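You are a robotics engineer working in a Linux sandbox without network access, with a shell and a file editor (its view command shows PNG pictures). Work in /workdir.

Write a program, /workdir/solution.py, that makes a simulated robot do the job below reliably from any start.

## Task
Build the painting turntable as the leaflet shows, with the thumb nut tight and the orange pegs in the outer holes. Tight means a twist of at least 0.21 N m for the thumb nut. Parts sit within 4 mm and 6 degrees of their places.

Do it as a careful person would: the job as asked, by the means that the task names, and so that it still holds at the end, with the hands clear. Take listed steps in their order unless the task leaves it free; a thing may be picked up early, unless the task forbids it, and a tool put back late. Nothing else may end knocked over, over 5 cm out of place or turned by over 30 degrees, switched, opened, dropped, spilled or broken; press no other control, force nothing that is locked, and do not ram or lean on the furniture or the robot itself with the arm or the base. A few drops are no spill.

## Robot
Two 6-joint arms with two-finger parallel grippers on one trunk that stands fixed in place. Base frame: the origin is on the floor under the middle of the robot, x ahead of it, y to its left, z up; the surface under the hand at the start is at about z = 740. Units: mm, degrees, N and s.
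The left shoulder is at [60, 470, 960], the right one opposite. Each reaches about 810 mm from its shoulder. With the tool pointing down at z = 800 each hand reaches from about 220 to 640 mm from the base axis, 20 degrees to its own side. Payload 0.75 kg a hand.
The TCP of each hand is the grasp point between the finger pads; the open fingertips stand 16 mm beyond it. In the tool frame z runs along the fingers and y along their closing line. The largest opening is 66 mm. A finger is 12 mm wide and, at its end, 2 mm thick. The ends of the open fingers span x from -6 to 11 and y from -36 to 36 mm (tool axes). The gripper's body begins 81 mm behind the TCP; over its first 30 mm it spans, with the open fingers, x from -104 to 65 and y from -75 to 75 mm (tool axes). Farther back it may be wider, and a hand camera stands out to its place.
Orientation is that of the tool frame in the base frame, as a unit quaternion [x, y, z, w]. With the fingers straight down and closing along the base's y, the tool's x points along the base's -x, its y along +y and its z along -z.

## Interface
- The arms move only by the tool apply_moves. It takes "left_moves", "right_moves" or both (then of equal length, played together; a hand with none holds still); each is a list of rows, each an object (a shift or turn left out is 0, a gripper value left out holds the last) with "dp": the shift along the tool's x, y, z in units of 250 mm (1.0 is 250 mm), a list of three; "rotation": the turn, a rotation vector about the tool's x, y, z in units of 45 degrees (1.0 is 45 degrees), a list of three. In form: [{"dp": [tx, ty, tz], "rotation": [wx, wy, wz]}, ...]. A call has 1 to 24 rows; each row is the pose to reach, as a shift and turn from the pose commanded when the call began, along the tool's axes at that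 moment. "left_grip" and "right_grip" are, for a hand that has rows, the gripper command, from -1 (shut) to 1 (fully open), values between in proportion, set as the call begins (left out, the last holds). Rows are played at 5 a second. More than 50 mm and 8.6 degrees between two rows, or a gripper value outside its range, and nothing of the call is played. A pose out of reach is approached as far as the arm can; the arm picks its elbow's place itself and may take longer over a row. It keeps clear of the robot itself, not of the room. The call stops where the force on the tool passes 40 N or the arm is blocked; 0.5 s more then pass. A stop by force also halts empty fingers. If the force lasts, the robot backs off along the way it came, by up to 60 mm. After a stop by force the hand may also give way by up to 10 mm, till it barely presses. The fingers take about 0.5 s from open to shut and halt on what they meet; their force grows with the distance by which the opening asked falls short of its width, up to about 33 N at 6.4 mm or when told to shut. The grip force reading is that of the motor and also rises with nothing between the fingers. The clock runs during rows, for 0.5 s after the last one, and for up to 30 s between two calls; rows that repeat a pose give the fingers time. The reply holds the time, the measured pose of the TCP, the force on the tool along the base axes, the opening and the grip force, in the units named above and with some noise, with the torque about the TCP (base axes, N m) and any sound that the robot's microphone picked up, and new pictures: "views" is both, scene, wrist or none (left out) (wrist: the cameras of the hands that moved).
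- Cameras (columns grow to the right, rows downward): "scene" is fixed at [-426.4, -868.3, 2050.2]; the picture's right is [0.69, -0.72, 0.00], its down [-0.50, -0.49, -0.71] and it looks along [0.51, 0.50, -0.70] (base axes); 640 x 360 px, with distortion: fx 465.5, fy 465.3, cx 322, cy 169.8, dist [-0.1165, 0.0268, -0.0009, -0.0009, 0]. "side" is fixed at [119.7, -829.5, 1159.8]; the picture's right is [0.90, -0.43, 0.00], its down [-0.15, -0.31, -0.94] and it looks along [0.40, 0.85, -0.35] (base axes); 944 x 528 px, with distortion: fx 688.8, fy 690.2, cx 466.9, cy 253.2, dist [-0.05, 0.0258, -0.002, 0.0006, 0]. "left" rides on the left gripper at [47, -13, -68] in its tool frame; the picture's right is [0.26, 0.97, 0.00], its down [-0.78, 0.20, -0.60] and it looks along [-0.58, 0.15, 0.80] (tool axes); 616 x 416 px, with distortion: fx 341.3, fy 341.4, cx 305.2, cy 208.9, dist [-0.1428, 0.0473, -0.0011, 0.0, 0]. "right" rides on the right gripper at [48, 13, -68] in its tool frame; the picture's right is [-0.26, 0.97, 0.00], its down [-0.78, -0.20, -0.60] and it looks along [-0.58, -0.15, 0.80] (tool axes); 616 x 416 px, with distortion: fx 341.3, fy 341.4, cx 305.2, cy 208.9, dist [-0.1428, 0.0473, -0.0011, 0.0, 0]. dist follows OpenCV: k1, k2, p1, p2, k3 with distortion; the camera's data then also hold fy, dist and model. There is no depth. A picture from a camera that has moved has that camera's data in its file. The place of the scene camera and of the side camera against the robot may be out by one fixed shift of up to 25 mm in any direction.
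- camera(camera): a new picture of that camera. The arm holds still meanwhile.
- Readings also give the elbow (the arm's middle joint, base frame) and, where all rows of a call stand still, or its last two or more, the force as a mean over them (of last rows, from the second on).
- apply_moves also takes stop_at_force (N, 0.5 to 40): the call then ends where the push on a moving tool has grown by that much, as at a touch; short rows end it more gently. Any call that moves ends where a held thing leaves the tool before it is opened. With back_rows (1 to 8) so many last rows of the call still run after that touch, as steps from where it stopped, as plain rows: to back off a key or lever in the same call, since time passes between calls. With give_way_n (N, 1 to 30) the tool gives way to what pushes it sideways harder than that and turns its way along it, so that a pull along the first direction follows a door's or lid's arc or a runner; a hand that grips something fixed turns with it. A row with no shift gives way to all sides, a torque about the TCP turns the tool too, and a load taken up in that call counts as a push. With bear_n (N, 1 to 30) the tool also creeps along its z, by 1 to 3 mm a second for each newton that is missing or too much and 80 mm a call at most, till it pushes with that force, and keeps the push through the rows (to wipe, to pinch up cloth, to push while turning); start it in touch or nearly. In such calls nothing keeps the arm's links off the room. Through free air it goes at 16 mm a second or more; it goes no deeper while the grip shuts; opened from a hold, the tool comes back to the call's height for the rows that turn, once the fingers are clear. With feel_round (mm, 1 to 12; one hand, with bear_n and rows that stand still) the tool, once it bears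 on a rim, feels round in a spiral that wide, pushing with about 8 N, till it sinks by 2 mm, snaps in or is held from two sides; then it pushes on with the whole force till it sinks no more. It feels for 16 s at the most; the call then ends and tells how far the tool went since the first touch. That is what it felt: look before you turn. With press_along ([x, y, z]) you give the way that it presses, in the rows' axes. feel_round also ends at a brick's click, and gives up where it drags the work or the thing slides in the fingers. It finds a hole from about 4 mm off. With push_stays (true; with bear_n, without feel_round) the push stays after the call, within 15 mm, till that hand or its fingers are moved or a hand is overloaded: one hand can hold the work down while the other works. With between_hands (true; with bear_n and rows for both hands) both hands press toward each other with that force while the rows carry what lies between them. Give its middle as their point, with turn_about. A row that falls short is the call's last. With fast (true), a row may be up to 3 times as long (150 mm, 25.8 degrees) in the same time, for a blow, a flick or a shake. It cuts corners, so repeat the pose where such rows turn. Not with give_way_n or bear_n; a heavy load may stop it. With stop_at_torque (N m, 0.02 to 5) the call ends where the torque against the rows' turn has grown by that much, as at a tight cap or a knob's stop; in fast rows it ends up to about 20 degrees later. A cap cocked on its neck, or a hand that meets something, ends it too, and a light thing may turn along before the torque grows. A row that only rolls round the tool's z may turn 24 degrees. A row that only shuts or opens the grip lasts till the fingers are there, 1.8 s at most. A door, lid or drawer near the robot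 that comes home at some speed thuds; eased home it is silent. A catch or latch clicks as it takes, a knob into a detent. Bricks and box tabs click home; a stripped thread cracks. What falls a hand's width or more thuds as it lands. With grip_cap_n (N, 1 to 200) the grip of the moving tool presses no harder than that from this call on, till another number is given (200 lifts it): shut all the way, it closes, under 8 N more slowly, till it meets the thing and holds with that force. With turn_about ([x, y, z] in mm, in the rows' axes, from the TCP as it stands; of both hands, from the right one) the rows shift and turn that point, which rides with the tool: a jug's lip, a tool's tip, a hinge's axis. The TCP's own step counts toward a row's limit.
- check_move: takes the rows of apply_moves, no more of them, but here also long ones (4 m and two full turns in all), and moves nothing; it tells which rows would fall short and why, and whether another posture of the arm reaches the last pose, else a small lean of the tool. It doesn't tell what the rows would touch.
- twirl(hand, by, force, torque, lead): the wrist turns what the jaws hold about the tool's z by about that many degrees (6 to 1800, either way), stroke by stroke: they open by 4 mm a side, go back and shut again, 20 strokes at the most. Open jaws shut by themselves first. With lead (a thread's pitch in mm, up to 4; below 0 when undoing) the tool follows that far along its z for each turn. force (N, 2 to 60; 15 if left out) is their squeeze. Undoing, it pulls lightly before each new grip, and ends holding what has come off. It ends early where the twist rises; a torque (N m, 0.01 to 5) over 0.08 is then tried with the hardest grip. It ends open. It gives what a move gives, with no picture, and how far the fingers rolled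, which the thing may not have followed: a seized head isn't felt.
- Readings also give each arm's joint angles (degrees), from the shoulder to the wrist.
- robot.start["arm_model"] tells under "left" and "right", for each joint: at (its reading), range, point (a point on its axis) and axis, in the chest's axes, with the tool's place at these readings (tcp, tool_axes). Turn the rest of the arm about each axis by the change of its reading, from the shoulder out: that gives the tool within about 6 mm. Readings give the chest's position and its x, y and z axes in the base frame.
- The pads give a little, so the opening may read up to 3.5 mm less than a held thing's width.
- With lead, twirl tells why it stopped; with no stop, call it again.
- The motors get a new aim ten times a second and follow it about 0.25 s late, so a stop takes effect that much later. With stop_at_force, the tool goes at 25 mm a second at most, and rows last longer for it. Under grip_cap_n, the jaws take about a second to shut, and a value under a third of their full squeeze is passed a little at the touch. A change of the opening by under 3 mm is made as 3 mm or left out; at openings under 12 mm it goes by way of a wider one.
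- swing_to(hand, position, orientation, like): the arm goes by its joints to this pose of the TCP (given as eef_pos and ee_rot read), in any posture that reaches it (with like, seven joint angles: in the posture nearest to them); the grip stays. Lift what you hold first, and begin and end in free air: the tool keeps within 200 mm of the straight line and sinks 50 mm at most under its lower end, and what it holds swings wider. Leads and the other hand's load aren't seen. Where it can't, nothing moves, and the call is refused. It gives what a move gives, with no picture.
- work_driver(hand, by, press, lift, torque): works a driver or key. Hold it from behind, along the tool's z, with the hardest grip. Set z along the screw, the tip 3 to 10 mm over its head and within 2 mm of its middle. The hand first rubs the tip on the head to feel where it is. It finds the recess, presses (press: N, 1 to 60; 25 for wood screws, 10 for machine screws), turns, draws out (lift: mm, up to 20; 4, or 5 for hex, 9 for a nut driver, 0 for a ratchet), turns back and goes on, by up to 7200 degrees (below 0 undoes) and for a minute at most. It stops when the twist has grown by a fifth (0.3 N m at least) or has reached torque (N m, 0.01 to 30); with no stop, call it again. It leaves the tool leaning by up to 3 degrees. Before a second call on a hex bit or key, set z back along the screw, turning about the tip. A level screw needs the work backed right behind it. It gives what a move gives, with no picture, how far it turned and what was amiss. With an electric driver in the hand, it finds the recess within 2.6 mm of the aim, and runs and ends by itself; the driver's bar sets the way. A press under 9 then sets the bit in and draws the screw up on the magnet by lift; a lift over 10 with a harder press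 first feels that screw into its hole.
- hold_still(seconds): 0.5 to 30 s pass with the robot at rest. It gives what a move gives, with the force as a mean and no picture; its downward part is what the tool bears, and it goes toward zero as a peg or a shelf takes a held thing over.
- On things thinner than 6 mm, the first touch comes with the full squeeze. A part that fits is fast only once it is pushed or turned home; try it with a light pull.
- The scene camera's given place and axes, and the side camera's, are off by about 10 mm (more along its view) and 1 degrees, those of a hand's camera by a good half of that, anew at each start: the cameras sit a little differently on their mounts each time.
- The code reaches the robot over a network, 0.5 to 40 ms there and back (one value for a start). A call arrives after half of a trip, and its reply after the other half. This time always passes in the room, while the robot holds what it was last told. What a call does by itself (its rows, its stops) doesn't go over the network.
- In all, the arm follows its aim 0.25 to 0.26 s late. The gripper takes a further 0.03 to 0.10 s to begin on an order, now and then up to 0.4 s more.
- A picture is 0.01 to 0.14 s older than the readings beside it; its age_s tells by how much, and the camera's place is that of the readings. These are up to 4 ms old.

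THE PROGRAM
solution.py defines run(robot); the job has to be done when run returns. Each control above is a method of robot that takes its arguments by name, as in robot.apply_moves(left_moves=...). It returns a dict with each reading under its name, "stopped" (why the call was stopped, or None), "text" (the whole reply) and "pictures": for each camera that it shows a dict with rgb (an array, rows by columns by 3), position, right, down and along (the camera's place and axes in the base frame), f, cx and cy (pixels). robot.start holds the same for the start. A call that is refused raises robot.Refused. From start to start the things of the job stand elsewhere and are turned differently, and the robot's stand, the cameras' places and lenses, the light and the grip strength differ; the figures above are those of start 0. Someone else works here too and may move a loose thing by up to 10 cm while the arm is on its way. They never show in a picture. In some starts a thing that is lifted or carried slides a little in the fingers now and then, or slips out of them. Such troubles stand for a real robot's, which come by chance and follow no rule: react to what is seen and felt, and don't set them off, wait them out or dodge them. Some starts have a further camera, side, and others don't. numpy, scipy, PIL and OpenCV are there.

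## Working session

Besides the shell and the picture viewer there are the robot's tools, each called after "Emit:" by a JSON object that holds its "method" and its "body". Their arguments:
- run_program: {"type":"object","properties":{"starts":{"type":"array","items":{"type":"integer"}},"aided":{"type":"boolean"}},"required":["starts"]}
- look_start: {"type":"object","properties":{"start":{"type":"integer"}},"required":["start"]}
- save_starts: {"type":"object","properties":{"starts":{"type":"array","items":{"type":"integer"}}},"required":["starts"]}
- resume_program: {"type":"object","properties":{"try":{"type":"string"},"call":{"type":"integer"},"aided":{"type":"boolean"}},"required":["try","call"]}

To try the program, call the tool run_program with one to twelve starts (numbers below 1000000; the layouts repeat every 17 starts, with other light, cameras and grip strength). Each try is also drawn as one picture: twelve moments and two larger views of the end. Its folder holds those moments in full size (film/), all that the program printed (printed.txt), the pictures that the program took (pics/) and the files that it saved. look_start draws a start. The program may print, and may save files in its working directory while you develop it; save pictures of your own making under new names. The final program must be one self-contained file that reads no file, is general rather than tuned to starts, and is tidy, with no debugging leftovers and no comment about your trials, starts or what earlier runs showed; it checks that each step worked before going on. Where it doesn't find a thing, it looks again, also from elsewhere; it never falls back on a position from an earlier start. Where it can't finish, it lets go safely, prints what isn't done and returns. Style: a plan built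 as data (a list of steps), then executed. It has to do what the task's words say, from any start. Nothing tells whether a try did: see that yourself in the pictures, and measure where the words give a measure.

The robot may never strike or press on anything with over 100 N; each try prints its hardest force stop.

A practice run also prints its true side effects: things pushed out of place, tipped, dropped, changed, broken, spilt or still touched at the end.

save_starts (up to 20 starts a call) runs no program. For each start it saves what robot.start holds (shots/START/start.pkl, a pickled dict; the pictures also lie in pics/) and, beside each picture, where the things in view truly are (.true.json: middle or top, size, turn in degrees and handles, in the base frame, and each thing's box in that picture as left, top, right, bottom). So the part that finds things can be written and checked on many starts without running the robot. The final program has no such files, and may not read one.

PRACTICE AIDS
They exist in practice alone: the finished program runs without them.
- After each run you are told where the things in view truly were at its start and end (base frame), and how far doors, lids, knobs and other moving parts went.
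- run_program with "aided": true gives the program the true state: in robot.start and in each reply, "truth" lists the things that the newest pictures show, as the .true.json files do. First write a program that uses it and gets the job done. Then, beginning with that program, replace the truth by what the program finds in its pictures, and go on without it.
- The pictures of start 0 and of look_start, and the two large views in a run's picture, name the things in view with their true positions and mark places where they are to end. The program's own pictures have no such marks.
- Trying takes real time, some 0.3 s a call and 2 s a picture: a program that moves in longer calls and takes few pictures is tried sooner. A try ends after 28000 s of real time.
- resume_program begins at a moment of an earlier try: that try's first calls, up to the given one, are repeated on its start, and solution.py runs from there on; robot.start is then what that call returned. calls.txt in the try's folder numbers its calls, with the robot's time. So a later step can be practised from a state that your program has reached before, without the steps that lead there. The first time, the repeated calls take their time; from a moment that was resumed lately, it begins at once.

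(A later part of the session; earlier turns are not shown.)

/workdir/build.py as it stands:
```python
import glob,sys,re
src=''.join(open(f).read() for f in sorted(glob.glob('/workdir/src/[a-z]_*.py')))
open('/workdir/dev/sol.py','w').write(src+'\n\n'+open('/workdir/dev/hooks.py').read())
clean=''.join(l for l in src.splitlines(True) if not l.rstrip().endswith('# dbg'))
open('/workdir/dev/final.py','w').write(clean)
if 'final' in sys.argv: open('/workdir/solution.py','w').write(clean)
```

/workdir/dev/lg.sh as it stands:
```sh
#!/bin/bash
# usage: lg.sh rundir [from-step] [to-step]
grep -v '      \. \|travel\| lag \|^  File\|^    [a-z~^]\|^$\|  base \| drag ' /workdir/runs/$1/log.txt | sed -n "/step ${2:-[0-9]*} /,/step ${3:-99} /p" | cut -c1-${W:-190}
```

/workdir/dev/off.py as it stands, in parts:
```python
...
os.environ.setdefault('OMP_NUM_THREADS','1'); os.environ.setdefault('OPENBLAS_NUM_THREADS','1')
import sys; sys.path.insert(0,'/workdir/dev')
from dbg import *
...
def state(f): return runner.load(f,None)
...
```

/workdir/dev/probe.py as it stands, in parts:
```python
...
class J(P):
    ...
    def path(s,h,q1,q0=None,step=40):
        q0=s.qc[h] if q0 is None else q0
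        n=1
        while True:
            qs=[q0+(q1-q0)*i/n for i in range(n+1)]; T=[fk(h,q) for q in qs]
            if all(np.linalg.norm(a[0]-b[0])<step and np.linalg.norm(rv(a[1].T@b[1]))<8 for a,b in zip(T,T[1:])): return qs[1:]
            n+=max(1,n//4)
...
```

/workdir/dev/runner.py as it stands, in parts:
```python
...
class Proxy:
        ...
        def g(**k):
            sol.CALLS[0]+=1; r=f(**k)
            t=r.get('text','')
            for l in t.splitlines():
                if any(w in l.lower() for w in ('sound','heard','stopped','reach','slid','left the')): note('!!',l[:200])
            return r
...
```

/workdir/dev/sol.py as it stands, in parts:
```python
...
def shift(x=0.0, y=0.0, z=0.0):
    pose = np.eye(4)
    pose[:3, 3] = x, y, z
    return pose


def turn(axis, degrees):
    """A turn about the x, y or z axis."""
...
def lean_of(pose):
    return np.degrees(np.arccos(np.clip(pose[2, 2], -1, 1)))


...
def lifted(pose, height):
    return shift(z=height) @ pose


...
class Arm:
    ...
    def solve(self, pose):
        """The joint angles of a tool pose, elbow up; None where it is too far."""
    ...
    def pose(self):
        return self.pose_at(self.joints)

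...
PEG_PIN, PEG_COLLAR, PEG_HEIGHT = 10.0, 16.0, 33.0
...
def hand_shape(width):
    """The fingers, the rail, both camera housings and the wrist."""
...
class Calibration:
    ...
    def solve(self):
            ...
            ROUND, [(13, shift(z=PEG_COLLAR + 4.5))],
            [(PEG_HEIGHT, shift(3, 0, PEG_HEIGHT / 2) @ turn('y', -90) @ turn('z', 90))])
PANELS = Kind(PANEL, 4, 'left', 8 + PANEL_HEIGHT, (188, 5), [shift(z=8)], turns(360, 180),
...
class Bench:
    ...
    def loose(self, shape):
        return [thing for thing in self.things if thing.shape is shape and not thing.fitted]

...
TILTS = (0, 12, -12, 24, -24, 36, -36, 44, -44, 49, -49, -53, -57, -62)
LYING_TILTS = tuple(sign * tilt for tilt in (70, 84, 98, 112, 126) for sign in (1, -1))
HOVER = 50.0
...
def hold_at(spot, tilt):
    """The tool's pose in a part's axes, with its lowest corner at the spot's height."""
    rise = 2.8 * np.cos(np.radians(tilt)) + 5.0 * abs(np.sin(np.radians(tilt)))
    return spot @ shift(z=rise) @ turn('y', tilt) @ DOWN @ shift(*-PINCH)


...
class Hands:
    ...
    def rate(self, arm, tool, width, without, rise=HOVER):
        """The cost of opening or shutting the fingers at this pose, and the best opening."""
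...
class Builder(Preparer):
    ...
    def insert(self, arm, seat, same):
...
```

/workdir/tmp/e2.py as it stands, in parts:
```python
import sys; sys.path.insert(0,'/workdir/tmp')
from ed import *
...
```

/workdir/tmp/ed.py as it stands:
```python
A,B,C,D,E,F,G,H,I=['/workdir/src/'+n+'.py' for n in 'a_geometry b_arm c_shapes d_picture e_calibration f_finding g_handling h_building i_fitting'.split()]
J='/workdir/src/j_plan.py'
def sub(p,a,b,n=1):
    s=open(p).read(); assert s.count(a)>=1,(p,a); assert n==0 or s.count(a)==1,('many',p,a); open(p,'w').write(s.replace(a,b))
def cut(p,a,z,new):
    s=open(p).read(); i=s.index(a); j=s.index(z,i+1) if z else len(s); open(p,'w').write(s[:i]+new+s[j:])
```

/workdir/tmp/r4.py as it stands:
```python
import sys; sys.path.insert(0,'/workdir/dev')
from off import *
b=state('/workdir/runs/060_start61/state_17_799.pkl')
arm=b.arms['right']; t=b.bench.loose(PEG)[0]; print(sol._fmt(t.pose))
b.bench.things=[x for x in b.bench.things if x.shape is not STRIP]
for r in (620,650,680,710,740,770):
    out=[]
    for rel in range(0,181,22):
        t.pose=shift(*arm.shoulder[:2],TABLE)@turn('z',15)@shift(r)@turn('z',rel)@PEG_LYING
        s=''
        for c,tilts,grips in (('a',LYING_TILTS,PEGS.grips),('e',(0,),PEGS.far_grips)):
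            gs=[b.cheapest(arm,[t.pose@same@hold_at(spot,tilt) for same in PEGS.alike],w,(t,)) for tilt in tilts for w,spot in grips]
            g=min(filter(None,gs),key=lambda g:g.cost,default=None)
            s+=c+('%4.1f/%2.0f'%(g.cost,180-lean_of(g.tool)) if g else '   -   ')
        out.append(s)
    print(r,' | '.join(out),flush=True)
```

```bash
cd /workdir && cat > tmp/e3.py <<'E'
import sys; sys.path.insert(0,'/workdir/tmp')
from ed import *
sub(F,"[(PEG_HEIGHT, shift(3, 0, PEG_HEIGHT / 2) @ turn('y', -90) @ turn('z', 90))])","[(PEG_HEIGHT, shift(3, 0, PEG_HEIGHT / 2) @ turn('y', -90) @ turn('z', yaw)) for yaw in (90, -90)])")
sub(G,"for tilt in (70, 84, 98, 112, 126) for sign","for tilt in range(42, 155, 14) for sign")
E
python3 tmp/e3.py; python3 build.py; sed -i 's/(620,650,680,710,740,770)/(650,680,710,740,770)/' tmp/r4.py; time python3 tmp/r4.py
```

```text
(676.5 -251.7 740.0 y0.0 l0.0)
650 a 1.3/31e   -    | a 1.7/28e   -    | a 1.5/42e 2.8/46 | a 2.4/43e 1.7/31 | a   -   e 2.3/31 | a 1.9/32e 2.9/31 | a 1.5/42e 1.5/31 | a 1.4/28e 4.1/31 | a 1.4/32e   -   
680 a 4.6/43e   -    | a 2.5/43e   -    | a 2.5/43e   -    | a   -   e 2.2/46 | a   -   e 2.7/31 | a   -   e 2.3/31 | a 1.9/32e 2.1/46 | a 2.5/32e   -    | a 1.8/32e   -   
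710 a 4.5/42e   -    | a 4.7/43e   -    | a   -   e   -    | a   -   e   -    | a   -   e 4.8/46 | a   -   e 4.8/46 | a   -   e   -    | a 3.2/42e   -    | a 3.6/45e   -   
740 a   -   e   -    | a   -   e   -    | a   -   e   -    | a   -   e   -    | a   -   e   -    | a   -   e   -    | a   -   e   -    | a   -   e   -    | a   -   e   -   
770 a   -   e   -    | a   -   e   -    | a   -   e   -    | a   -   e   -    | a   -   e   -    | a   -   e   -    | a   -   e   -    | a   -   e   -    | a   -   e   -   
real	0m10.:00s
user	0m10.870s
sys	0m0.076s
```

```bash
cd /workdir && cat > tmp/r5.py <<'E'
import sys; sys.path.insert(0,'/workdir/dev')
from off import *
b=state('/workdir/runs/060_start61/state_17_799.pkl')
arm=b.arms['right']; t=b.bench.loose(PEG)[0]
b.bench.things=[x for x in b.bench.things if x.shape is not STRIP]
for r in (720,740,760):
  for rel in (0,180):
    t.pose=shift(*arm.shoulder[:2],TABLE)@turn('z',5)@shift(r)@turn('z',rel)@PEG_LYING
    for tilt in LYING_TILTS+(28,-28,168,-168):
      for same in ROUND[::12]:
        tool=t.pose@same@hold_at(PEGS.grips[0][1],tilt)
        if tool[2,2]>0 or tool[0,2]<0.6: continue
        js=[arm.solve(inv(arm.footing)@lifted(tool,h)) for h in (0,HOVER)]
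        hand=hand_shape(25); g=b.rate(arm,tool,13,(t,))
        print(r,rel,tilt,'lean %.0f'%(180-lean_of(tool)),[None if j is None else (j-arm.offsets).round(0).tolist() for j in js],'table %.1f'%(put(tool, hand.skin[hand.skin[:, 2] < -10])[:, 2].min() - TABLE + 1),g and round(g.cost,1))
E
python3 tmp/r5.py | cut -c1-170; grep -h "lost\|was not where" runs/05[3-9]*/printed.txt runs/060*/printed.txt runs/04*/printed.txt | sort | uniq -c
```

```text
720 0 140 lean 41 [[5.0, 69.0, 42.0, -1.0, 28.0, 181.0], [5.0, 63.0, 44.0, -1.0, 32.0, 181.0]] table 11.2 None
720 0 -140 lean 42 [[5.0, 70.0, 38.0, -1.0, 31.0, 1.0], [5.0, 65.0, 40.0, -1.0, 35.0, 1.0]] table 31.9 None
720 0 154 lean 56 [[5.0, 65.0, 59.0, 4.0, 2.0, 176.0], [5.0, 59.0, 61.0, 0.0, 5.0, 180.0]] table -28.2 None
720 0 -154 lean 56 [[5.0, 65.0, 57.0, 1.0, 3.0, -1.0], [5.0, 59.0, 60.0, 0.0, 7.0, 0.0]] table 6.6 None
720 0 168 lean 69 [[5.0, 67.0, 65.0, 179.0, 23.0, 1.0], [5.0, 60.0, 69.0, 179.0, 20.0, 1.0]] table -65.4 None
720 0 -168 lean 70 [[5.0, 67.0, 65.0, 179.0, 22.0, -179.0], [5.0, 60.0, 69.0, 179.0, 19.0, -179.0]] table -18.6 None
720 180 42 lean 56 [[5.0, 63.0, 64.0, 178.0, 4.0, -178.0], [5.0, 56.0, 66.0, 3.0, 2.0, -3.0]] table 3.9 None
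720 180 -42 lean 56 [[5.0, 63.0, 65.0, 178.0, 5.0, 2.0], [5.0, 56.0, 68.0, 162.0, 1.0, 18.0]] table -31.8 None
720 180 56 lean 42 [[5.0, 65.0, 50.0, -0.0, 23.0, 1.0], [5.0, 59.0, 51.0, -0.0, 28.0, 1.0]] table 29.4 4.4
720 180 -56 lean 42 [[5.0, 64.0, 52.0, -0.0, 22.0, 181.0], [5.0, 59.0, 54.0, -0.0, 26.0, 181.0]] table 7.7 None
720 180 28 lean 70 [[5.0, 65.0, 69.0, 179.0, 26.0, -179.0], [5.0, 58.0, 73.0, 179.0, 22.0, -179.0]] table -21.3 None
720 180 -28 lean 70 [[5.0, 66.0, 69.0, 179.0, 27.0, 1.0], [5.0, 59.0, 73.0, 179.0, 23.0, 1.0]] table -68.9 None
740 0 140 lean 41 [[5.0, 80.0, 20.0, -1.0, 40.0, 181.0], [5.0, 73.0, 25.0, -1.0, 42.0, 181.0]] table 11.2 None
740 0 -140 lean 42 [None, None] table 31.9 None
740 0 154 lean 56 [[5.0, 70.0, 48.0, -0.0, 7.0, 180.0], [5.0, 63.0, 52.0, -0.0, 10.0, 180.0]] table -28.2 None
740 0 -154 lean 56 [[5.0, 70.0, 47.0, -0.0, 9.0, 0.0], [5.0, 64.0, 50.0, -0.0, 12.0, 0.0]] table 6.6 None
740 0 168 lean 69 [[5.0, 71.0, 56.0, 179.0, 18.0, 1.0], [5.0, 64.0, 61.0, 179.0, 15.0, 1.0]] table -65.4 None
740 0 -168 lean 70 [[5.0, 71.0, 56.0, 179.0, 17.0, -179.0], [5.0, 63.0, 60.0, 179.0, 14.0, -179.0]] table -18.6 None
740 180 42 lean 56 [[5.0, 67.0, 55.0, 1.0, 3.0, -1.0], [5.0, 60.0, 58.0, 0.0, 6.0, 0.0]] table 3.9 None
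740 180 -42 lean 56 [[5.0, 67.0, 56.0, 4.0, 2.0, 176.0], [5.0, 60.0, 59.0, 0.0, 5.0, 180.0]] table -31.8 None
740 180 56 lean 42 [[5.0, 72.0, 36.0, -1.0, 30.0, 1.0], [5.0, 66.0, 38.0, -1.0, 34.0, 1.0]] table 29.4 None
740 180 -56 lean 42 [[5.0, 70.0, 40.0, -1.0, 28.0, 181.0], [5.0, 65.0, 42.0, -1.0, 32.0, 181.0]] table 7.7 None
740 180 28 lean 70 [[5.0, 69.0, 61.0, 179.0, 21.0, -179.0], [5.0, 62.0, 65.0, 179.0, 18.0, -179.0]] table -21.3 None
740 180 -28 lean 70 [[5.0, 69.0, 61.0, 179.0, 22.0, 1.0], [5.0, 62.0, 66.0, 179.0, 19.0, 1.0]] table -68.9 None
760 0 140 lean 41 [None, None] table 11.2 None
760 0 -140 lean 42 [None, None] table 31.9 None
760 0 154 lean 56 [[5.0, 77.0, 34.0, -0.0, 15.0, 180.0], [5.0, 69.0, 39.0, -0.0, 17.0, 181.0]] table -28.2 None
760 0 -154 lean 56 [[5.0, 78.0, 31.0, -0.0, 17.0, 0.0], [5.0, 70.0, 36.0, -0.0, 19.0, 1.0]] table 6.6 None
760 0 168 lean 69 [[5.0, 76.0, 45.0, 179.0, 12.0, 1.0], [5.0, 68.0, 51.0, 179.0, 10.0, 1.0]] table -65.4 None
760 0 -168 lean 70 [[5.0, 76.0, 45.0, 179.0, 11.0, -179.0], [5.0, 68.0, 51.0, 179.0, 9.0, -179.0]] table -18.6 None
760 180 42 lean 56 [[5.0, 72.0, 43.0, -0.0, 9.0, 0.0], [5.0, 65.0, 47.0, -0.0, 12.0, 0.0]] table 3.9 None
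760 180 -42 lean 56 [[5.0, 72.0, 45.0, -0.0, 8.0, 180.0], [5.0, 65.0, 49.0, -0.0, 11.0, 180.0]] table -31.8 None
760 180 56 lean 42 [None, None] table 29.4 None
760 180 -56 lean 42 [None, [5.0, 76.0, 19.0, -1.0, 43.0, 181.0]] table 7.7 None
760 180 28 lean 70 [[5.0, 73.0, 51.0, 179.0, 16.0, -179.0], [5.0, 66.0, 57.0, 179.0, 13.0, -179.0]] table -21.3 None
760 180 -28 lean 70 [[5.0, 74.0, 52.0, 179.0, 17.0, 1.0], [5.0, 66.0, 57.0, 179.0, 14.0, 1.0]] table -68.9 None
      1 Trouble in the step "clear the way of the base": the bearing was not where it had been
      1 Trouble in the step "clear the way of the base": the hub was not where it had been
      4 Trouble in the step "fit panel 1": the panel was not where it had been
      2 Trouble in the step "fit panel 2": the panel was not where it had been
      1 Trouble in the step "fit panel 3": the panel was not where it had been
      1 Trouble in the step "fit peg 1": the peg was not where it had been
      2 Trouble in the step "fit peg 3": the peg was not where it had been
      1 Trouble in the step "fit peg 4": the peg was not where it had been
      1 Trouble in the step "fit post 1": the post was not where it had been
      2 Trouble in the step "fit the bearing": the bearing was not where it had been
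      3 Trouble in the step "start the thumb nut": the thumb nut was not where it had been
```

```bash
cd /workdir && echo '{"tries":4,"state":"/workdir/runs/060_start61/state_17_799.pkl","last":19}' > dev/cfg.json; cat solution.py
```

```text
import sys; sys.path.insert(0,'/workdir/dev')
from runner import run
```

Emit:
{"method": "resume_program", "body": {"try": "060_start61", "call": 799}}

```text
start 61: the program ran to its end; ended at 1721 s after 111 calls; force stops 0; side effects: none; picture: runs/061_start61/film.png
truly, at the start (base frame, mm): 
truly, at the end (base frame, mm): ball bearing middle [327.0, 47.0, 772.0], turned -102.0 degrees; turntable hub middle [327.0, 47.0, 801.0], turned 85.0 degrees; cross arm middle [327.0, 46.0, 809.0], turned 87.0 degrees; cross arm middle [326.0, 46.0, 809.0], turned -5.0 degrees; canvas peg middle [331.0, 118.0, 820.0], turned -176.0 degrees; grooved post middle [370.0, 316.0, 788.0], turned -118.0 degrees; splash panel middle [586.0, 300.0, 788.0], turned 17.0 degrees; canvas peg middle [322.0, -26.0, 820.0], turned -68.0 degrees; grooved post middle [424.0, 291.0, 788.0], turned -114.0 degrees; splash panel middle [596.0, 266.0, 788.0], turned 17.0 degrees; canvas peg middle [254.0, 52.0, 820.0], turned -47.0 degrees; grooved post middle [562.0, 415.0, 788.0], turned -100.0 degrees; splash panel middle [606.0, 231.0, 788.0], turned 17.0 degrees; canvas peg middle [398.0, 41.0, 820.0], turned -27.0 degrees; grooved post middle [621.0, 429.0, 788.0], turned -106.0 degrees; splash panel middle [617.0, 197.0, 788.0], turned 17.0 degrees
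Trouble in the step "fit peg 4": the peg was not where it had been
done wall 207 cpu 59 calls 910
```

```bash
cd /workdir && W=170 dev/lg.sh 061_start61 17 18 | grep -v "host\|work\|cross" | head -40; echo '{"tries":4}' > dev/cfg.json; cp -r src tmp/src_v9
```

```text
 799 === step 17 fit peg 4 wall 0 cpu 1
 804   grasp peg (676.5 -251.7 740.0 y0.0 l0.0) tool (674.2 -252.3 778.3 y-165.0 l156.0) cost 7.48 opening 35
 807   see peg [(671.5 -254.1 740.1 y0.0 l0.0) m0.03 s1.00 t0.00] moved [-5.  -2.4  0.1]
 807 TROUBLE fit peg 4 the peg was not where it had been Traceback (most recent call last):
           ~~~~~~~~~^^^^^^^^^^^^^^^^^^^
sol.Trouble: the peg was not where it had been
 827   find peg [(659.1 -164.8 751.3 y101.1 l98.5) m0.87 s1.00 t0.67]
 830   grasp peg (659.1 -164.8 751.3 y101.1 l98.5) tool (659.0 -183.3 761.4 y-173.8 l148.9) cost 3.96 opening 55
 833   see peg [(660.7 -164.4 750.8 y100.3 l98.5) m0.72 s1.00 t0.73] moved [ 1.6  0.4 -0.5]
 836   see peg [(660.7 -164.5 750.8 y100.5 l98.5) m0.76 s1.00 t0.74] moved [-0.  -0.1 -0. ]
 839   shut 31.90 30.00 error [ 1.52 -1.    1.66 -0.2  -0.14 -0.17]
 843   load peg [(660.3 -162.8 785.8 y102.0 l98.7) m0.57 s0.83 t0.74] change [ 0.9  -0.21 -0.6  -0.12  0.13 -0.03] or 0.55 [ 0.5 -0.1 -0.  -0.1 13.7 -0.1] width 31.90
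 852   see peg [(353.8 -248.2 751.7 y177.6 l98.5) m0.52 s1.00 t0.69] moved [0.2 1.8 0.4]
 852   grasp peg (353.8 -248.2 751.7 y177.6 l98.5) tool (387.4 -249.6 758.7 y-2.4 l130.5) cost 11.12 opening 35
 855   see peg [(353.1 -248.6 751.1 y177.5 l98.5) m0.86 s1.00 t0.73] moved [-0.8 -0.4 -0.6]
 858   see peg [(353.4 -248.6 751.2 y177.5 l98.5) m0.85 s1.00 t0.71] moved [0.3 0.  0.1]
 861   shut 11.50 29.70 error [ 0.13 -0.03 -0.54 -0.01 -0.02  0.2 ]
 865   load peg [(354.0 -249.0 791.0 y177.8 l98.4) m0.75 s0.39 t0.67] change [-0.9  -0.02 -0.18  0.02 -0.14  0.03] or 0.92 [-3.2 -0.4  3.4  0.1 -1.3  0.1] width 11.50
 870   watch (448.0 103.9 882.4 y26.6 l144.2) 42.74 65
 872   load peg [(398.2 60.5 834.6 y100.4 l0.9) m0.45 s0.79 t0.66] change [-0.34 -0.28  0.22  0.26  1.13  0.3 ] or 0.73 [ 2.4  0.4 -4.7 -0.2  2.7 -0.3] width 11.40
 875   above [[0.4, 0.2, 16.0]]
 878   load peg [(398.2 62.0 806.9 y100.5 l0.1) m0.67 s0.77 t0.77] change [ 0.01  0.13 -0.06 -0.04 -0.16 -0.06] or 0.68 [ 0.   0.1 -0.1 -0.  -0.  -0.1] width 11.40
 878   entered to 2.07 of 10.00 (0.1 -0.1 2.1 y0.0 l0.1) [1.21 1.1  1.77]
 882   load peg [(399.1 61.6 800.7 y100.3 l1.9) m0.75 s0.52 t0.71] change [-1.05  0.03  0.77 -0.05 -2.13 -0.06] or 0.72 [-1.1  0.   0.8 -0.  -2.  -0. ] width 11.40
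 882   lowered to -4.15 aim -4.93 (-0.5 -0.9 -4.1 y-0.2 l1.9) [0.63 0.27 2.87]
 884   peg in? [(328.3 49.2 815.2 y-169.6 l176.8) m0.88 s0.65 t1.00] peg [ 1.12  0.8  -0.82]
 889 fitted peg [(397.0 62.9 803.2 y-169.3 l2.1) m0.65 s0.78 t0.83] off [ 0.6 -1.1 -1.7 -1.9  0.9  0.1]
```

Emit:
{"method": "run_program", "body": {"starts": [71,75,88,92,94,89,91,98,90,96,95,99]}}

```text
start 71: the program ran to its end; ended at 2296 s after 1255 calls; force stops 0; side effects: none; picture: runs/062_start71/film.png
truly, at the start (base frame, mm): ball bearing middle [384.0, -469.0, 744.0], turned 37.0 degrees; turntable hub middle [537.0, -248.0, 764.0], turned -6.0 degrees; cross arm middle [554.0, -316.0, 746.0], turned -2.0 degrees; cross arm middle [611.0, -368.0, 746.0], turned -2.0 degrees; canvas peg middle [425.0, -310.0, 756.0], turned 44.0 degrees; grooved post middle [368.0, 333.0, 788.0], turned -104.0 degrees; splash panel middle [507.0, 270.0, 788.0], turned 15.0 degrees; canvas peg middle [548.0, -425.0, 763.0], turned -90.0 degrees; grooved post middle [584.0, 369.0, 788.0], turned -82.0 degrees; splash panel middle [517.0, 236.0, 788.0], turned 15.0 degrees; canvas peg middle [593.0, -425.0, 763.0], turned -90.0 degrees; grooved post middle [721.0, 258.0, 788.0], turned -94.0 degrees; splash panel middle [526.0, 201.0, 788.0], turned 15.0 degrees; canvas peg middle [558.0, -186.0, 756.0], turned 151.0 degrees; grooved post middle [785.0, 309.0, 788.0], turned -77.0 degrees; splash panel middle [535.0, 166.0, 788.0], turned 15.0 degrees
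truly, at the end (base frame, mm): ball bearing middle [323.0, 15.0, 772.0], turned 15.0 degrees; turntable hub middle [323.0, 14.0, 801.0], turned -2.0 degrees; cross arm middle [323.0, 14.0, 809.0], turned 90.0 degrees; cross arm middle [322.0, 14.0, 809.0], turned -2.0 degrees; canvas peg middle [323.0, 86.0, 820.0], turned -78.0 degrees; grooved post middle [420.0, -89.0, 800.0], turned -92.0 degrees; splash panel middle [321.0, -86.0, 808.0], turned -2.0 degrees; canvas peg middle [323.0, -59.0, 820.0], turned -51.0 degrees; grooved post middle [220.0, -83.0, 800.0], turned -92.0 degrees; splash panel middle [423.0, 10.0, 808.0], turned -92.0 degrees; canvas peg middle [251.0, 15.0, 820.0], turned -28.0 degrees; grooved post middle [426.0, 111.0, 800.0], turned -92.0 degrees; splash panel middle [224.0, 16.0, 808.0], turned -92.0 degrees; canvas peg middle [394.0, 12.0, 820.0], turned 162.0 degrees; grooved post middle [226.0, 117.0, 800.0], turned -92.0 degrees; splash panel middle [327.0, 114.0, 808.0], turned 178.0 degrees
done wall 2729 cpu 328 calls 1255

start 75: the program ran to its end; ended at 1601 s after 849 calls; force stops 0; side effects: none; picture: runs/062_start75/film.png
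truly, at the start (base frame, mm): 
truly, at the end (base frame, mm): ball bearing middle [332.0, 37.0, 772.0], turned 20.0 degrees; turntable hub middle [332.0, 36.0, 801.0], turned 13.0 degrees; cross arm middle [332.0, 36.0, 809.0], turned -75.0 degrees; cross arm middle [332.0, 36.0, 809.0], turned 13.0 degrees; canvas peg middle [314.0, 106.0, 820.0], turned 85.0 degrees; grooved post middle [606.0, 254.0, 788.0], turned -89.0 degrees; splash panel middle [469.0, 299.0, 788.0], turned 13.0 degrees; canvas peg middle [350.0, -34.0, 820.0], turned -38.0 degrees; grooved post middle [469.0, 394.0, 788.0], turned -69.0 degrees; splash panel middle [477.0, 264.0, 788.0], turned 13.0 degrees; canvas peg middle [788.0, -360.0, 756.0], turned -35.0 degrees; grooved post middle [616.0, 400.0, 788.0], turned -114.0 degrees; splash panel middle [485.0, 229.0, 788.0], turned 13.0 degrees; canvas peg middle [261.0, 19.0, 820.0], turned 96.0 degrees; grooved post middle [755.0, 329.0, 788.0], turned -59.0 degrees; splash panel middle [493.0, 194.0, 788.0], turned 13.0 degrees
Trouble in the step "fit peg 4": a place is out of the reach of the right arm
Trouble in the step "fit peg 4": there is no way to take the peg
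Trouble in the step "fit peg 4": there is no way to take the peg
Trouble in the step "fit peg 4": there is no way to take the peg
failed in step 17

start 88: the program ran to its end; ended at 1860 s after 1020 calls; force stops 2, the hardest at 40 N; side effects: none; picture: runs/062_start88/film.png
truly, at the start (base frame, mm): ball bearing middle [384.0, -469.0, 744.0], turned 37.0 degrees; turntable hub middle [537.0, -248.0, 764.0], turned -6.0 degrees; cross arm middle [554.0, -316.0, 746.0], turned -2.0 degrees; cross arm middle [611.0, -368.0, 746.0], turned -2.0 degrees; canvas peg middle [425.0, -310.0, 756.0], turned 44.0 degrees; grooved post middle [368.0, 333.0, 788.0], turned -104.0 degrees; splash panel middle [507.0, 270.0, 788.0], turned 15.0 degrees; canvas peg middle [548.0, -425.0, 763.0], turned -90.0 degrees; grooved post middle [584.0, 369.0, 788.0], turned -82.0 degrees; splash panel middle [517.0, 236.0, 788.0], turned 15.0 degrees; canvas peg middle [593.0, -425.0, 763.0], turned -90.0 degrees; grooved post middle [721.0, 258.0, 788.0], turned -94.0 degrees; splash panel middle [526.0, 201.0, 788.0], turned 15.0 degrees; canvas peg middle [558.0, -186.0, 756.0], turned 151.0 degrees; grooved post middle [785.0, 309.0, 788.0], turned -77.0 degrees; splash panel middle [535.0, 166.0, 788.0], turned 15.0 degrees
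truly, at the end (base frame, mm): turntable hub middle [329.0, 12.0, 801.0], turned -4.0 degrees; cross arm middle [329.0, 11.0, 809.0], turned 88.0 degrees; cross arm middle [329.0, 12.0, 809.0], turned -3.0 degrees; canvas peg middle [333.0, 83.0, 820.0], turned -81.0 degrees; grooved post middle [425.0, -92.0, 800.0], turned -92.0 degrees; splash panel middle [507.0, 270.0, 788.0], turned 15.0 degrees; canvas peg middle [326.0, -61.0, 820.0], turned -50.0 degrees; grooved post middle [225.0, -45.0, 778.0], turned 178.0 degrees; splash panel middle [517.0, 236.0, 788.0], turned 15.0 degrees; canvas peg middle [258.0, 16.0, 820.0], turned -45.0 degrees; grooved post middle [721.0, 258.0, 788.0], turned -94.0 degrees; splash panel middle [526.0, 201.0, 788.0], turned 15.0 degrees; canvas peg middle [401.0, 7.0, 820.0], turned 161.0 degrees; grooved post middle [785.0, 309.0, 788.0], turned -77.0 degrees; splash panel middle [535.0, 166.0, 788.0], turned 15.0 degrees; thumb nut middle [329.0, 12.0, 823.0], turned -33.0 degrees
Trouble in the step "fit post 2": the post was not where it had been
Trouble in the step "fit post 2": the left arm was stopped
Trouble in the step "fit post 2": the left arm was stopped
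Trouble in the step "fit post 2": the left arm was stopped
failed in step 20

start 92: the program ran to its end; ended at 1576 s after 824 calls; force stops 0; side effects: none; picture: runs/062_start92/film.png
truly, at the start (base frame, mm): 
truly, at the end (base frame, mm): ball bearing middle [332.0, 36.0, 772.0], turned 34.0 degrees; turntable hub middle [332.0, 36.0, 801.0], turned -166.0 degrees; cross arm middle [332.0, 35.0, 809.0], turned -75.0 degrees; cross arm middle [332.0, 35.0, 809.0], turned 14.0 degrees; canvas peg middle [313.0, 104.0, 820.0], turned 132.0 degrees; grooved post middle [606.0, 254.0, 788.0], turned -89.0 degrees; splash panel middle [469.0, 299.0, 788.0], turned 13.0 degrees; canvas peg middle [351.0, -35.0, 820.0], turned -37.0 degrees; grooved post middle [469.0, 394.0, 788.0], turned -69.0 degrees; splash panel middle [477.0, 264.0, 788.0], turned 13.0 degrees; canvas peg middle [788.0, -360.0, 756.0], turned -35.0 degrees; grooved post middle [616.0, 400.0, 788.0], turned -114.0 degrees; splash panel middle [485.0, 229.0, 788.0], turned 13.0 degrees; canvas peg middle [262.0, 18.0, 820.0], turned 118.0 degrees; grooved post middle [755.0, 329.0, 788.0], turned -59.0 degrees; splash panel middle [493.0, 194.0, 788.0], turned 13.0 degrees
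Trouble in the step "fit peg 4": a place is out of the reach of the right arm
Trouble in the step "fit peg 4": there is no way to take the peg
Trouble in the step "fit peg 4": there is no way to take the peg
Trouble in the step "fit peg 4": there is no way to take the peg
failed in step 17

start 94: the program ran to its end; ended at 2400 s after 1318 calls; force stops 0; side effects: none; picture: runs/062_start94/film.png
truly, at the start (base frame, mm): ball bearing middle [311.0, -164.0, 744.0], turned 114.0 degrees; turntable hub middle [333.0, -82.0, 764.0], turned -73.0 degrees; cross arm middle [614.0, -210.0, 746.0], turned 34.0 degrees; cross arm middle [543.0, -306.0, 746.0], turned 4.0 degrees; canvas peg middle [381.0, -346.0, 756.0], turned -3.0 degrees; grooved post middle [422.0, 382.0, 788.0], turned -67.0 degrees; splash panel middle [468.0, 285.0, 788.0], turned 2.0 degrees; canvas peg middle [529.0, -364.0, 749.0], turned 6.0 degrees; grooved post middle [617.0, 316.0, 788.0], turned -111.0 degrees; splash panel middle [469.0, 249.0, 788.0], turned 2.0 degrees; canvas peg middle [637.0, -382.0, 749.0], turned 165.0 degrees; grooved post middle [700.0, 269.0, 788.0], turned -57.0 degrees; splash panel middle [471.0, 213.0, 788.0], turned 2.0 degrees; canvas peg middle [736.0, -231.0, 756.0], turned -67.0 degrees; grooved post middle [672.0, 425.0, 788.0], turned -93.0 degrees; splash panel middle [472.0, 177.0, 788.0], turned 2.0 degrees
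truly, at the end (base frame, mm): ball bearing middle [334.0, 37.0, 772.0], turned 5.0 degrees; turntable hub middle [334.0, 38.0, 801.0], turned 87.0 degrees; cross arm middle [334.0, 37.0, 809.0], turned 88.0 degrees; cross arm middle [334.0, 37.0, 809.0], turned -3.0 degrees; canvas peg middle [336.0, 109.0, 820.0], turned -127.0 degrees; grooved post middle [430.0, -67.0, 800.0], turned -93.0 degrees; splash panel middle [331.0, -63.0, 808.0], turned 178.0 degrees; canvas peg middle [332.0, -35.0, 820.0], turned 8.0 degrees; grooved post middle [230.0, -59.0, 800.0], turned -93.0 degrees; splash panel middle [435.0, 33.0, 808.0], turned -93.0 degrees; canvas peg middle [262.0, 41.0, 820.0], turned -109.0 degrees; grooved post middle [239.0, 141.0, 800.0], turned -3.0 degrees; splash panel middle [235.0, 40.0, 808.0], turned -93.0 degrees; canvas peg middle [406.0, 33.0, 820.0], turned -27.0 degrees; grooved post middle [439.0, 133.0, 800.0], turned 177.0 degrees; splash panel middle [340.0, 136.0, 808.0], turned -3.0 degrees
Trouble in the step "clear the way of the base": the hub was not where it had been
done wall 2885 cpu 345 calls 1318

start 89: the program ran to its end; ended at 2606 s after 1440 calls; force stops 0; side effects: spin panel is still touched; picture: runs/062_start89/film.png
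truly, at the start (base frame, mm): ball bearing middle [288.0, -122.0, 744.0], turned 82.0 degrees; turntable hub middle [613.0, -492.0, 764.0], turned -126.0 degrees; cross arm middle [485.0, -211.0, 746.0], turned 2.0 degrees; cross arm middle [571.0, -277.0, 746.0], turned -10.0 degrees; canvas peg middle [431.0, -376.0, 756.0], turned -69.0 degrees; grooved post middle [473.0, 398.0, 788.0], turned -79.0 degrees; splash panel middle [490.0, 286.0, 788.0], turned 0.0 degrees; canvas peg middle [571.0, -336.0, 749.0], turned -170.0 degrees; grooved post middle [447.0, 337.0, 788.0], turned -90.0 degrees; splash panel middle [490.0, 250.0, 788.0], turned 0.0 degrees; canvas peg middle [700.0, -221.0, 756.0], turned -45.0 degrees; grooved post middle [701.0, 337.0, 788.0], turned -69.0 degrees; splash panel middle [491.0, 214.0, 788.0], turned 0.0 degrees; canvas peg middle [755.0, -328.0, 756.0], turned 135.0 degrees; grooved post middle [545.0, 433.0, 788.0], turned -126.0 degrees; splash panel middle [491.0, 178.0, 788.0], turned 0.0 degrees
truly, at the end (base frame, mm): ball bearing middle [330.0, 36.0, 772.0], turned -168.0 degrees; turntable hub middle [329.0, 35.0, 801.0], turned -2.0 degrees; cross arm middle [329.0, 35.0, 809.0], turned 89.0 degrees; cross arm middle [329.0, 35.0, 809.0], turned -2.0 degrees; canvas peg middle [330.0, 107.0, 820.0], turned 153.0 degrees; grooved post middle [225.0, -60.0, 800.0], turned -93.0 degrees; splash panel middle [324.0, -64.0, 808.0], turned 177.0 degrees; canvas peg middle [328.0, -37.0, 820.0], turned 153.0 degrees; grooved post middle [425.0, -68.0, 800.0], turned 88.0 degrees; splash panel middle [251.0, 437.0, 989.0], turned 170.0 degrees; canvas peg middle [257.0, 38.0, 820.0], turned -106.0 degrees; grooved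 post middle [234.0, 140.0, 800.0], turned -92.0 degrees; splash panel middle [491.0, 212.0, 788.0], turned 0.0 degrees; canvas peg middle [401.0, 32.0, 820.0], turned 132.0 degrees; grooved post middle [434.0, 131.0, 800.0], turned 178.0 degrees; splash panel middle [491.0, 178.0, 788.0], turned 0.0 degrees
Trouble in the step "fit panel 2": the left arm was stopped
Trouble in the step "fit panel 2": the panel does not go in
Trouble in the step "fit panel 2": the panel cannot be brought to its place
Trouble in the step "fit panel 2": the panel cannot be brought to its place
failed in step 24
The left hand is not clear: the panel cannot be brought to its place

start 91: the program ran to its end; ended at 2703 s after 1543 calls; force stops 0; side effects: none; picture: runs/062_start91/film.png
truly, at the start (base frame, mm): 
truly, at the end (base frame, mm): ball bearing middle [332.0, 47.0, 772.0], turned 161.0 degrees; turntable hub middle [331.0, 46.0, 801.0], turned -1.0 degrees; cross arm middle [331.0, 45.0, 809.0], turned -90.0 degrees; cross arm middle [331.0, 45.0, 809.0], turned -1.0 degrees; canvas peg middle [332.0, -27.0, 820.0], turned 6.0 degrees; grooved post middle [432.0, 146.0, 800.0], turned -90.0 degrees; splash panel middle [333.0, -54.0, 808.0], turned 0.0 degrees; canvas peg middle [331.0, 117.0, 820.0], turned -145.0 degrees; grooved post middle [432.0, -54.0, 800.0], turned -90.0 degrees; splash panel middle [433.0, 45.0, 808.0], turned -90.0 degrees; canvas peg middle [403.0, 44.0, 820.0], turned -71.0 degrees; grooved post middle [232.0, -54.0, 800.0], turned 0.0 degrees; splash panel middle [232.0, 45.0, 808.0], turned -90.0 degrees; canvas peg middle [259.0, 47.0, 820.0], turned -117.0 degrees; grooved post middle [232.0, 146.0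, 800.0], turned -90.0 degrees; splash panel middle [333.0, 146.0, 808.0], turned -180.0 degrees
Trouble in the step "draw the base nearer": the base does not get to its place
Trouble in the step "draw the base nearer": the base does not get to its place
done wall 2867 cpu 345 calls 1543

start 98: the program ran to its end; ended at 2317 s after 1265 calls; force stops 0; side effects: none; picture: runs/062_start98/film.png
truly, at the start (base frame, mm): ball bearing middle [632.0, -272.0, 744.0], turned -168.0 degrees; turntable hub middle [331.0, -176.0, 764.0], turned -155.0 degrees; cross arm middle [501.0, -176.0, 746.0], turned 166.0 degrees; cross arm middle [571.0, -327.0, 746.0], turned 6.0 degrees; canvas peg middle [423.0, -450.0, 756.0], turned 109.0 degrees; grooved post middle [516.0, 436.0, 788.0], turned -107.0 degrees; splash panel middle [468.0, 296.0, 788.0], turned -9.0 degrees; canvas peg middle [540.0, -415.0, 763.0], turned -81.0 degrees; grooved post middle [598.0, 272.0, 788.0], turned -82.0 degrees; splash panel middle [463.0, 260.0, 788.0], turned -9.0 degrees; canvas peg middle [627.0, -155.0, 756.0], turned -114.0 degrees; grooved post middle [553.0, 362.0, 788.0], turned -80.0 degrees; splash panel middle [457.0, 224.0, 788.0], turned -9.0 degrees; canvas peg middle [643.0, -348.0, 749.0], turned 11.0 degrees; grooved post middle [793.0, 334.0, 788.0], turned -52.0 degrees; splash panel middle [452.0, 189.0, 788.0], turned -9.0 degrees
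truly, at the end (base frame, mm): ball bearing middle [332.0, 44.0, 772.0], turned -117.0 degrees; turntable hub middle [333.0, 44.0, 801.0], turned -95.0 degrees; cross arm middle [333.0, 43.0, 809.0], turned -94.0 degrees; cross arm middle [332.0, 43.0, 809.0], turned -5.0 degrees; canvas peg middle [337.0, 115.0, 820.0], turned -35.0 degrees; grooved post middle [423.0, -65.0, 800.0], turned -96.0 degrees; splash panel middle [324.0, -56.0, 808.0], turned 175.0 degrees; canvas peg middle [328.0, -29.0, 820.0], turned -41.0 degrees; grooved post middle [441.0, 134.0, 800.0], turned 175.0 degrees; splash panel middle [432.0, 33.0, 808.0], turned -95.0 degrees; canvas peg middle [261.0, 50.0, 820.0], turned -131.0 degrees; grooved post middle [223.0, -46.0, 800.0], turned -96.0 degrees; splash panel middle [233.0, 52.0, 808.0], turned -95.0 degrees; canvas peg middle [404.0, 36.0, 820.0], turned -43.0 degrees; grooved post middle [242.0, 153.0, 800.0], turned -95.0 degrees; splash panel middle [343.0, 143.0, 808.0], turned -5.0 degrees
done wall 2882 cpu 374 calls 1265

start 90: the program ran to its end; ended at 2384 s after 1304 calls; force stops 0; side effects: none; picture: runs/062_start90/film.png
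truly, at the start (base frame, mm): ball bearing middle [398.0, 79.0, 744.0], turned 139.0 degrees; turntable hub middle [290.0, -99.0, 764.0], turned -37.0 degrees; cross arm middle [452.0, -211.0, 746.0], turned -19.0 degrees; cross arm middle [681.0, -298.0, 746.0], turned -15.0 degrees; canvas peg middle [411.0, -319.0, 756.0], turned 104.0 degrees; grooved post middle [458.0, 406.0, 788.0], turned -81.0 degrees; splash panel middle [472.0, 308.0, 788.0], turned 11.0 degrees; canvas peg middle [418.0, -372.0, 756.0], turned -11.0 degrees; grooved post middle [624.0, 318.0, 788.0], turned -72.0 degrees; splash panel middle [478.0, 273.0, 788.0], turned 11.0 degrees; canvas peg middle [549.0, -140.0, 756.0], turned -7.0 degrees; grooved post middle [659.0, 256.0, 788.0], turned -86.0 degrees; splash panel middle [485.0, 237.0, 788.0], turned 11.0 degrees; canvas peg middle [637.0, -160.0, 756.0], turned -155.0 degrees; grooved post middle [654.0, 419.0, 788.0], turned -106.0 degrees; splash panel middle [492.0, 202.0, 788.0], turned 11.0 degrees
truly, at the end (base frame, mm): ball bearing middle [334.0, 46.0, 772.0], turned 84.0 degrees; turntable hub middle [335.0, 45.0, 801.0], turned 86.0 degrees; cross arm middle [335.0, 44.0, 809.0], turned 87.0 degrees; cross arm middle [334.0, 45.0, 809.0], turned -4.0 degrees; canvas peg middle [331.0, -27.0, 820.0], turned 121.0 degrees; grooved post middle [427.0, -62.0, 800.0], turned -94.0 degrees; splash panel middle [328.0, -55.0, 808.0], turned 176.0 degrees; canvas peg middle [338.0, 116.0, 820.0], turned -49.0 degrees; grooved post middle [228.0, -48.0, 800.0], turned -94.0 degrees; splash panel middle [435.0, 37.0, 808.0], turned -94.0 degrees; canvas peg middle [263.0, 50.0, 820.0], turned 6.0 degrees; grooved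 post middle [242.0, 152.0, 800.0], turned -93.0 degrees; splash panel middle [235.0, 51.0, 808.0], turned -94.0 degrees; canvas peg middle [407.0, 39.0, 820.0], turned -131.0 degrees; grooved post middle [441.0, 138.0, 800.0], turned 175.0 degrees; splash panel middle [342.0, 145.0, 808.0], turned -4.0 degrees
Trouble in the step "clear the way of the base": the bearing was not where it had been
done wall 2818 cpu 351 calls 1304

start 96: the program ran to its end; ended at 2205 s after 1230 calls; force stops 0; side effects: none; picture: runs/062_start96/film.png
truly, at the start (base frame, mm): 
truly, at the end (base frame, mm): ball bearing middle [328.0, 48.0, 772.0], turned 0.0 degrees; turntable hub middle [328.0, 48.0, 801.0], turned 87.0 degrees; cross arm middle [328.0, 47.0, 809.0], turned 88.0 degrees; cross arm middle [328.0, 47.0, 809.0], turned 177.0 degrees; canvas peg middle [330.0, 119.0, 820.0], turned -146.0 degrees; grooved post middle [422.0, -58.0, 800.0], turned 87.0 degrees; splash panel middle [229.0, 52.0, 808.0], turned -93.0 degrees; canvas peg middle [325.0, -25.0, 820.0], turned -83.0 degrees; grooved post middle [222.0, -46.0, 800.0], turned -93.0 degrees; splash panel middle [429.0, 41.0, 808.0], turned -93.0 degrees; canvas peg middle [256.0, 51.0, 820.0], turned -60.0 degrees; grooved post middle [434.0, 142.0, 800.0], turned -93.0 degrees; splash panel middle [323.0, -52.0, 808.0], turned -3.0 degrees; canvas peg middle [399.0, 42.0, 820.0], turned 116.0 degrees; grooved post middle [234.0, 153.0, 800.0], turned 87.0 degrees; splash panel middle [335.0, 147.0, 808.0], turned -3.0 degrees
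done wall 2687 cpu 306 calls 1230

start 95: the program ran to its end; ended at 2316 s after 1271 calls; force stops 0; side effects: none; picture: runs/062_start95/film.png
truly, at the start (base frame, mm): 
truly, at the end (base frame, mm): ball bearing middle [331.0, 47.0, 772.0], turned -100.0 degrees; turntable hub middle [331.0, 46.0, 801.0], turned 85.0 degrees; cross arm middle [331.0, 46.0, 809.0], turned 87.0 degrees; cross arm middle [331.0, 46.0, 809.0], turned -5.0 degrees; canvas peg middle [335.0, 117.0, 820.0], turned -142.0 degrees; grooved post middle [424.0, -60.0, 800.0], turned 86.0 degrees; splash panel middle [325.0, -54.0, 808.0], turned -4.0 degrees; grooved post middle [224.0, -46.0, 800.0], turned -94.0 degrees; splash panel middle [432.0, 38.0, 808.0], turned -94.0 degrees; canvas peg middle [259.0, 52.0, 820.0], turned -52.0 degrees; grooved post middle [439.0, 139.0, 800.0], turned -94.0 degrees; splash panel middle [232.0, 53.0, 808.0], turned -94.0 degrees; canvas peg middle [403.0, 40.0, 820.0], turned -150.0 degrees; grooved post middle [239.0, 154.0, 800.0], turned -4.0 degrees; splash panel middle [340.0, 147.0, 808.0], turned 176.0 degrees; thumb nut middle [331.0, 46.0, 823.0], turned 116.0 degrees
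done wall 2775 cpu 356 calls 1271

start 99: the program ran to its end; ended at 2365 s after 1297 calls; force stops 0; side effects: none; picture: runs/062_start99/film.png
truly, at the start (base frame, mm): 
truly, at the end (base frame, mm): ball bearing middle [326.0, 55.0, 772.0], turned 143.0 degrees; turntable hub middle [325.0, 55.0, 801.0], turned -97.0 degrees; cross arm middle [325.0, 55.0, 809.0], turned 85.0 degrees; cross arm middle [325.0, 55.0, 809.0], turned -6.0 degrees; canvas peg middle [331.0, 126.0, 820.0], turned -16.0 degrees; grooved post middle [415.0, -56.0, 800.0], turned -96.0 degrees; splash panel middle [316.0, -45.0, 808.0], turned -6.0 degrees; canvas peg middle [319.0, -17.0, 820.0], turned 32.0 degrees; grooved post middle [216.0, -35.0, 800.0], turned -6.0 degrees; splash panel middle [426.0, 43.0, 808.0], turned -96.0 degrees; canvas peg middle [254.0, 62.0, 820.0], turned -44.0 degrees; grooved post middle [436.0, 143.0, 800.0], turned 174.0 degrees; splash panel middle [227.0, 64.0, 808.0], turned -96.0 degrees; canvas peg middle [397.0, 48.0, 820.0], turned -96.0 degrees; grooved post middle [237.0, 165.0, 800.0], turned 85.0 degrees; splash panel middle [338.0, 154.0, 808.0], turned 174.0 degrees
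Trouble in the step "fit the upper cross arm": the right arm was stopped
done wall 2870 cpu 347 calls 1297
```

```bash
cd /workdir; W=170 dev/lg.sh 062_start75 17 | grep -v "host\|work\|cross" | head -24; echo; W=170 dev/lg.sh 060_start75 17 18 | grep -v "host\|work\|cross" | head -14; echo; W=170 dev/lg.sh 062_start92 17 | grep -v "host\|work\|cross" | head -14
```

```text
 800 === step 17 fit peg 4 wall 1849 cpu 208
 804   grasp peg (786.5 -360.8 740.0 y0.0 l0.0) tool (778.7 -360.8 777.1 y-180.0 l131.0) cost 15.04 opening 35
 807   see peg [(790.1 -360.8 740.9 y0.0 l0.0) m0.79 s1.00 t0.85] moved [ 3.7 -0.   0.9]
 812   see peg [(790.6 -360.9 740.6 y-0.0 l0.0) m0.73 s1.00 t0.91] moved [ 0.5 -0.1 -0.4]
 813 TROUBLE fit peg 4 a place is out of the reach of the right arm Traceback (most recent call last):
           ~~~~~~~~~^^^^^^^^^^^^^^^^^^^
            ~~~~~~~~~~~^^^^^^^^^^^^^^^^^^^^^^
sol.Trouble: a place is out of the reach of the right arm
 823 TROUBLE fit peg 4 there is no way to take the peg Traceback (most recent call last):
           ~~~~~~~~~^^^^^^^^^^^^
sol.Trouble: there is no way to take the peg
 832 TROUBLE fit peg 4 there is no way to take the peg Traceback (most recent call last):
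           ~~~~~~~~~^^^^^^^^^^^^
sol.Trouble: there is no way to take the peg
 841 TROUBLE fit peg 4 there is no way to take the peg Traceback (most recent call last):
           ~~~~~~~~~^^^^^^^^^^^^
sol.Trouble: there is no way to take the peg

 801 === step 17 fit peg 4 wall 1805 cpu 228
 806   grasp peg (787.0 -361.1 740.0 y-0.0 l0.0) tool (779.3 -361.1 777.1 y180.0 l131.0) cost 15.10 opening 35
 809   see peg [(789.7 -361.3 740.7 y0.0 l0.0) m0.77 s1.00 t0.84] moved [ 2.7 -0.1  0.7]
 813   see peg [(789.1 -361.1 741.3 y0.0 l0.0) m0.71 s1.00 t0.76] moved [-0.7  0.2  0.6]
 816   shut 11.50 33.10 error [-0.71  0.48  0.47  0.12 -0.13 -0.16]
 820   load peg [(789.1 -358.7 776.7 y0.7 l0.4) m0.77 s0.74 t0.70] change [-0.17 -0.11 -0.41  0.02  0.31 -0.02] or 0.84 [-0.7 -0.2  1.4  0.   2.4  0. ] width 11.50
 825   watch (408.7 100.6 873.0 y54.2 l134.1) 63.21 24
 827   load peg [(400.6 33.7 846.5 y11.1 l1.0) m0.55 s0.83 t0.67] change [ 0.08  0.07 -0.32 -0.14  0.8   0.16] or 0.79 [ 0.8  0.4 -2.4  0.   0.9  0. ] width 11.50
 830   above [[-0.1, 0.4, 16.8]]
 833   load peg [(397.5 29.1 805.6 y10.0 l1.6) m0.66 s0.74 t0.66] change [ 0.1   0.2   0.17 -0.04  1.58  0.08] or 0.60 [ 0.7  0.  -0.1 -0.   0.3  0. ] width 11.50
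 833   entered to 0.14 of 10.00 (-1.0 -0.9 0.1 y0.0 l1.6) [-0.26 -0.28  2.46]
 836   load peg [(398.0 31.4 804.4 y10.3 l0.4) m0.58 s0.53 t0.66] change [ 0.    0.06 -0.18 -0.05 -0.5   0.07] or 0.70 [ 0.9  0.1  0.4  0.1 -1.4 -0.1] width 11.50
 836   lowered to -2.21 aim -2.86 (0.2 1.2 -2.2 y0.4 l1.3) [-0.08  1.24  3.19]
 838   peg in? [(328.1 17.1 815.5 y-169.6 l177.2) m0.91 s0.39 t1.00] peg [ 0.62 -2.15 -0.05]

 777 === step 17 fit peg 4 wall 1782 cpu 210
 781   grasp peg (786.6 -360.7 740.0 y0.0 l0.0) tool (778.9 -360.7 777.1 y-180.0 l131.0) cost 15.05 opening 35
 784   see peg [(790.6 -361.6 740.9 y0.0 l0.0) m0.77 s1.00 t0.90] moved [ 4.  -0.9  0.9]
 787   see peg [(791.6 -361.7 740.2 y0.0 l0.0) m0.75 s1.00 t0.91] moved [ 1.  -0.1 -0.6]
 788 TROUBLE fit peg 4 a place is out of the reach of the right arm Traceback (most recent call last):
           ~~~~~~~~~^^^^^^^^^^^^^^^^^^^
            ~~~~~~~~~~~^^^^^^^^^^^^^^^^^^^^^^
sol.Trouble: a place is out of the reach of the right arm
 798 TROUBLE fit peg 4 there is no way to take the peg Traceback (most recent call last):
           ~~~~~~~~~^^^^^^^^^^^^
sol.Trouble: there is no way to take the peg
 807 TROUBLE fit peg 4 there is no way to take the peg Traceback (most recent call last):
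           ~~~~~~~~~^^^^^^^^^^^^
sol.Trouble: there is no way to take the peg
```

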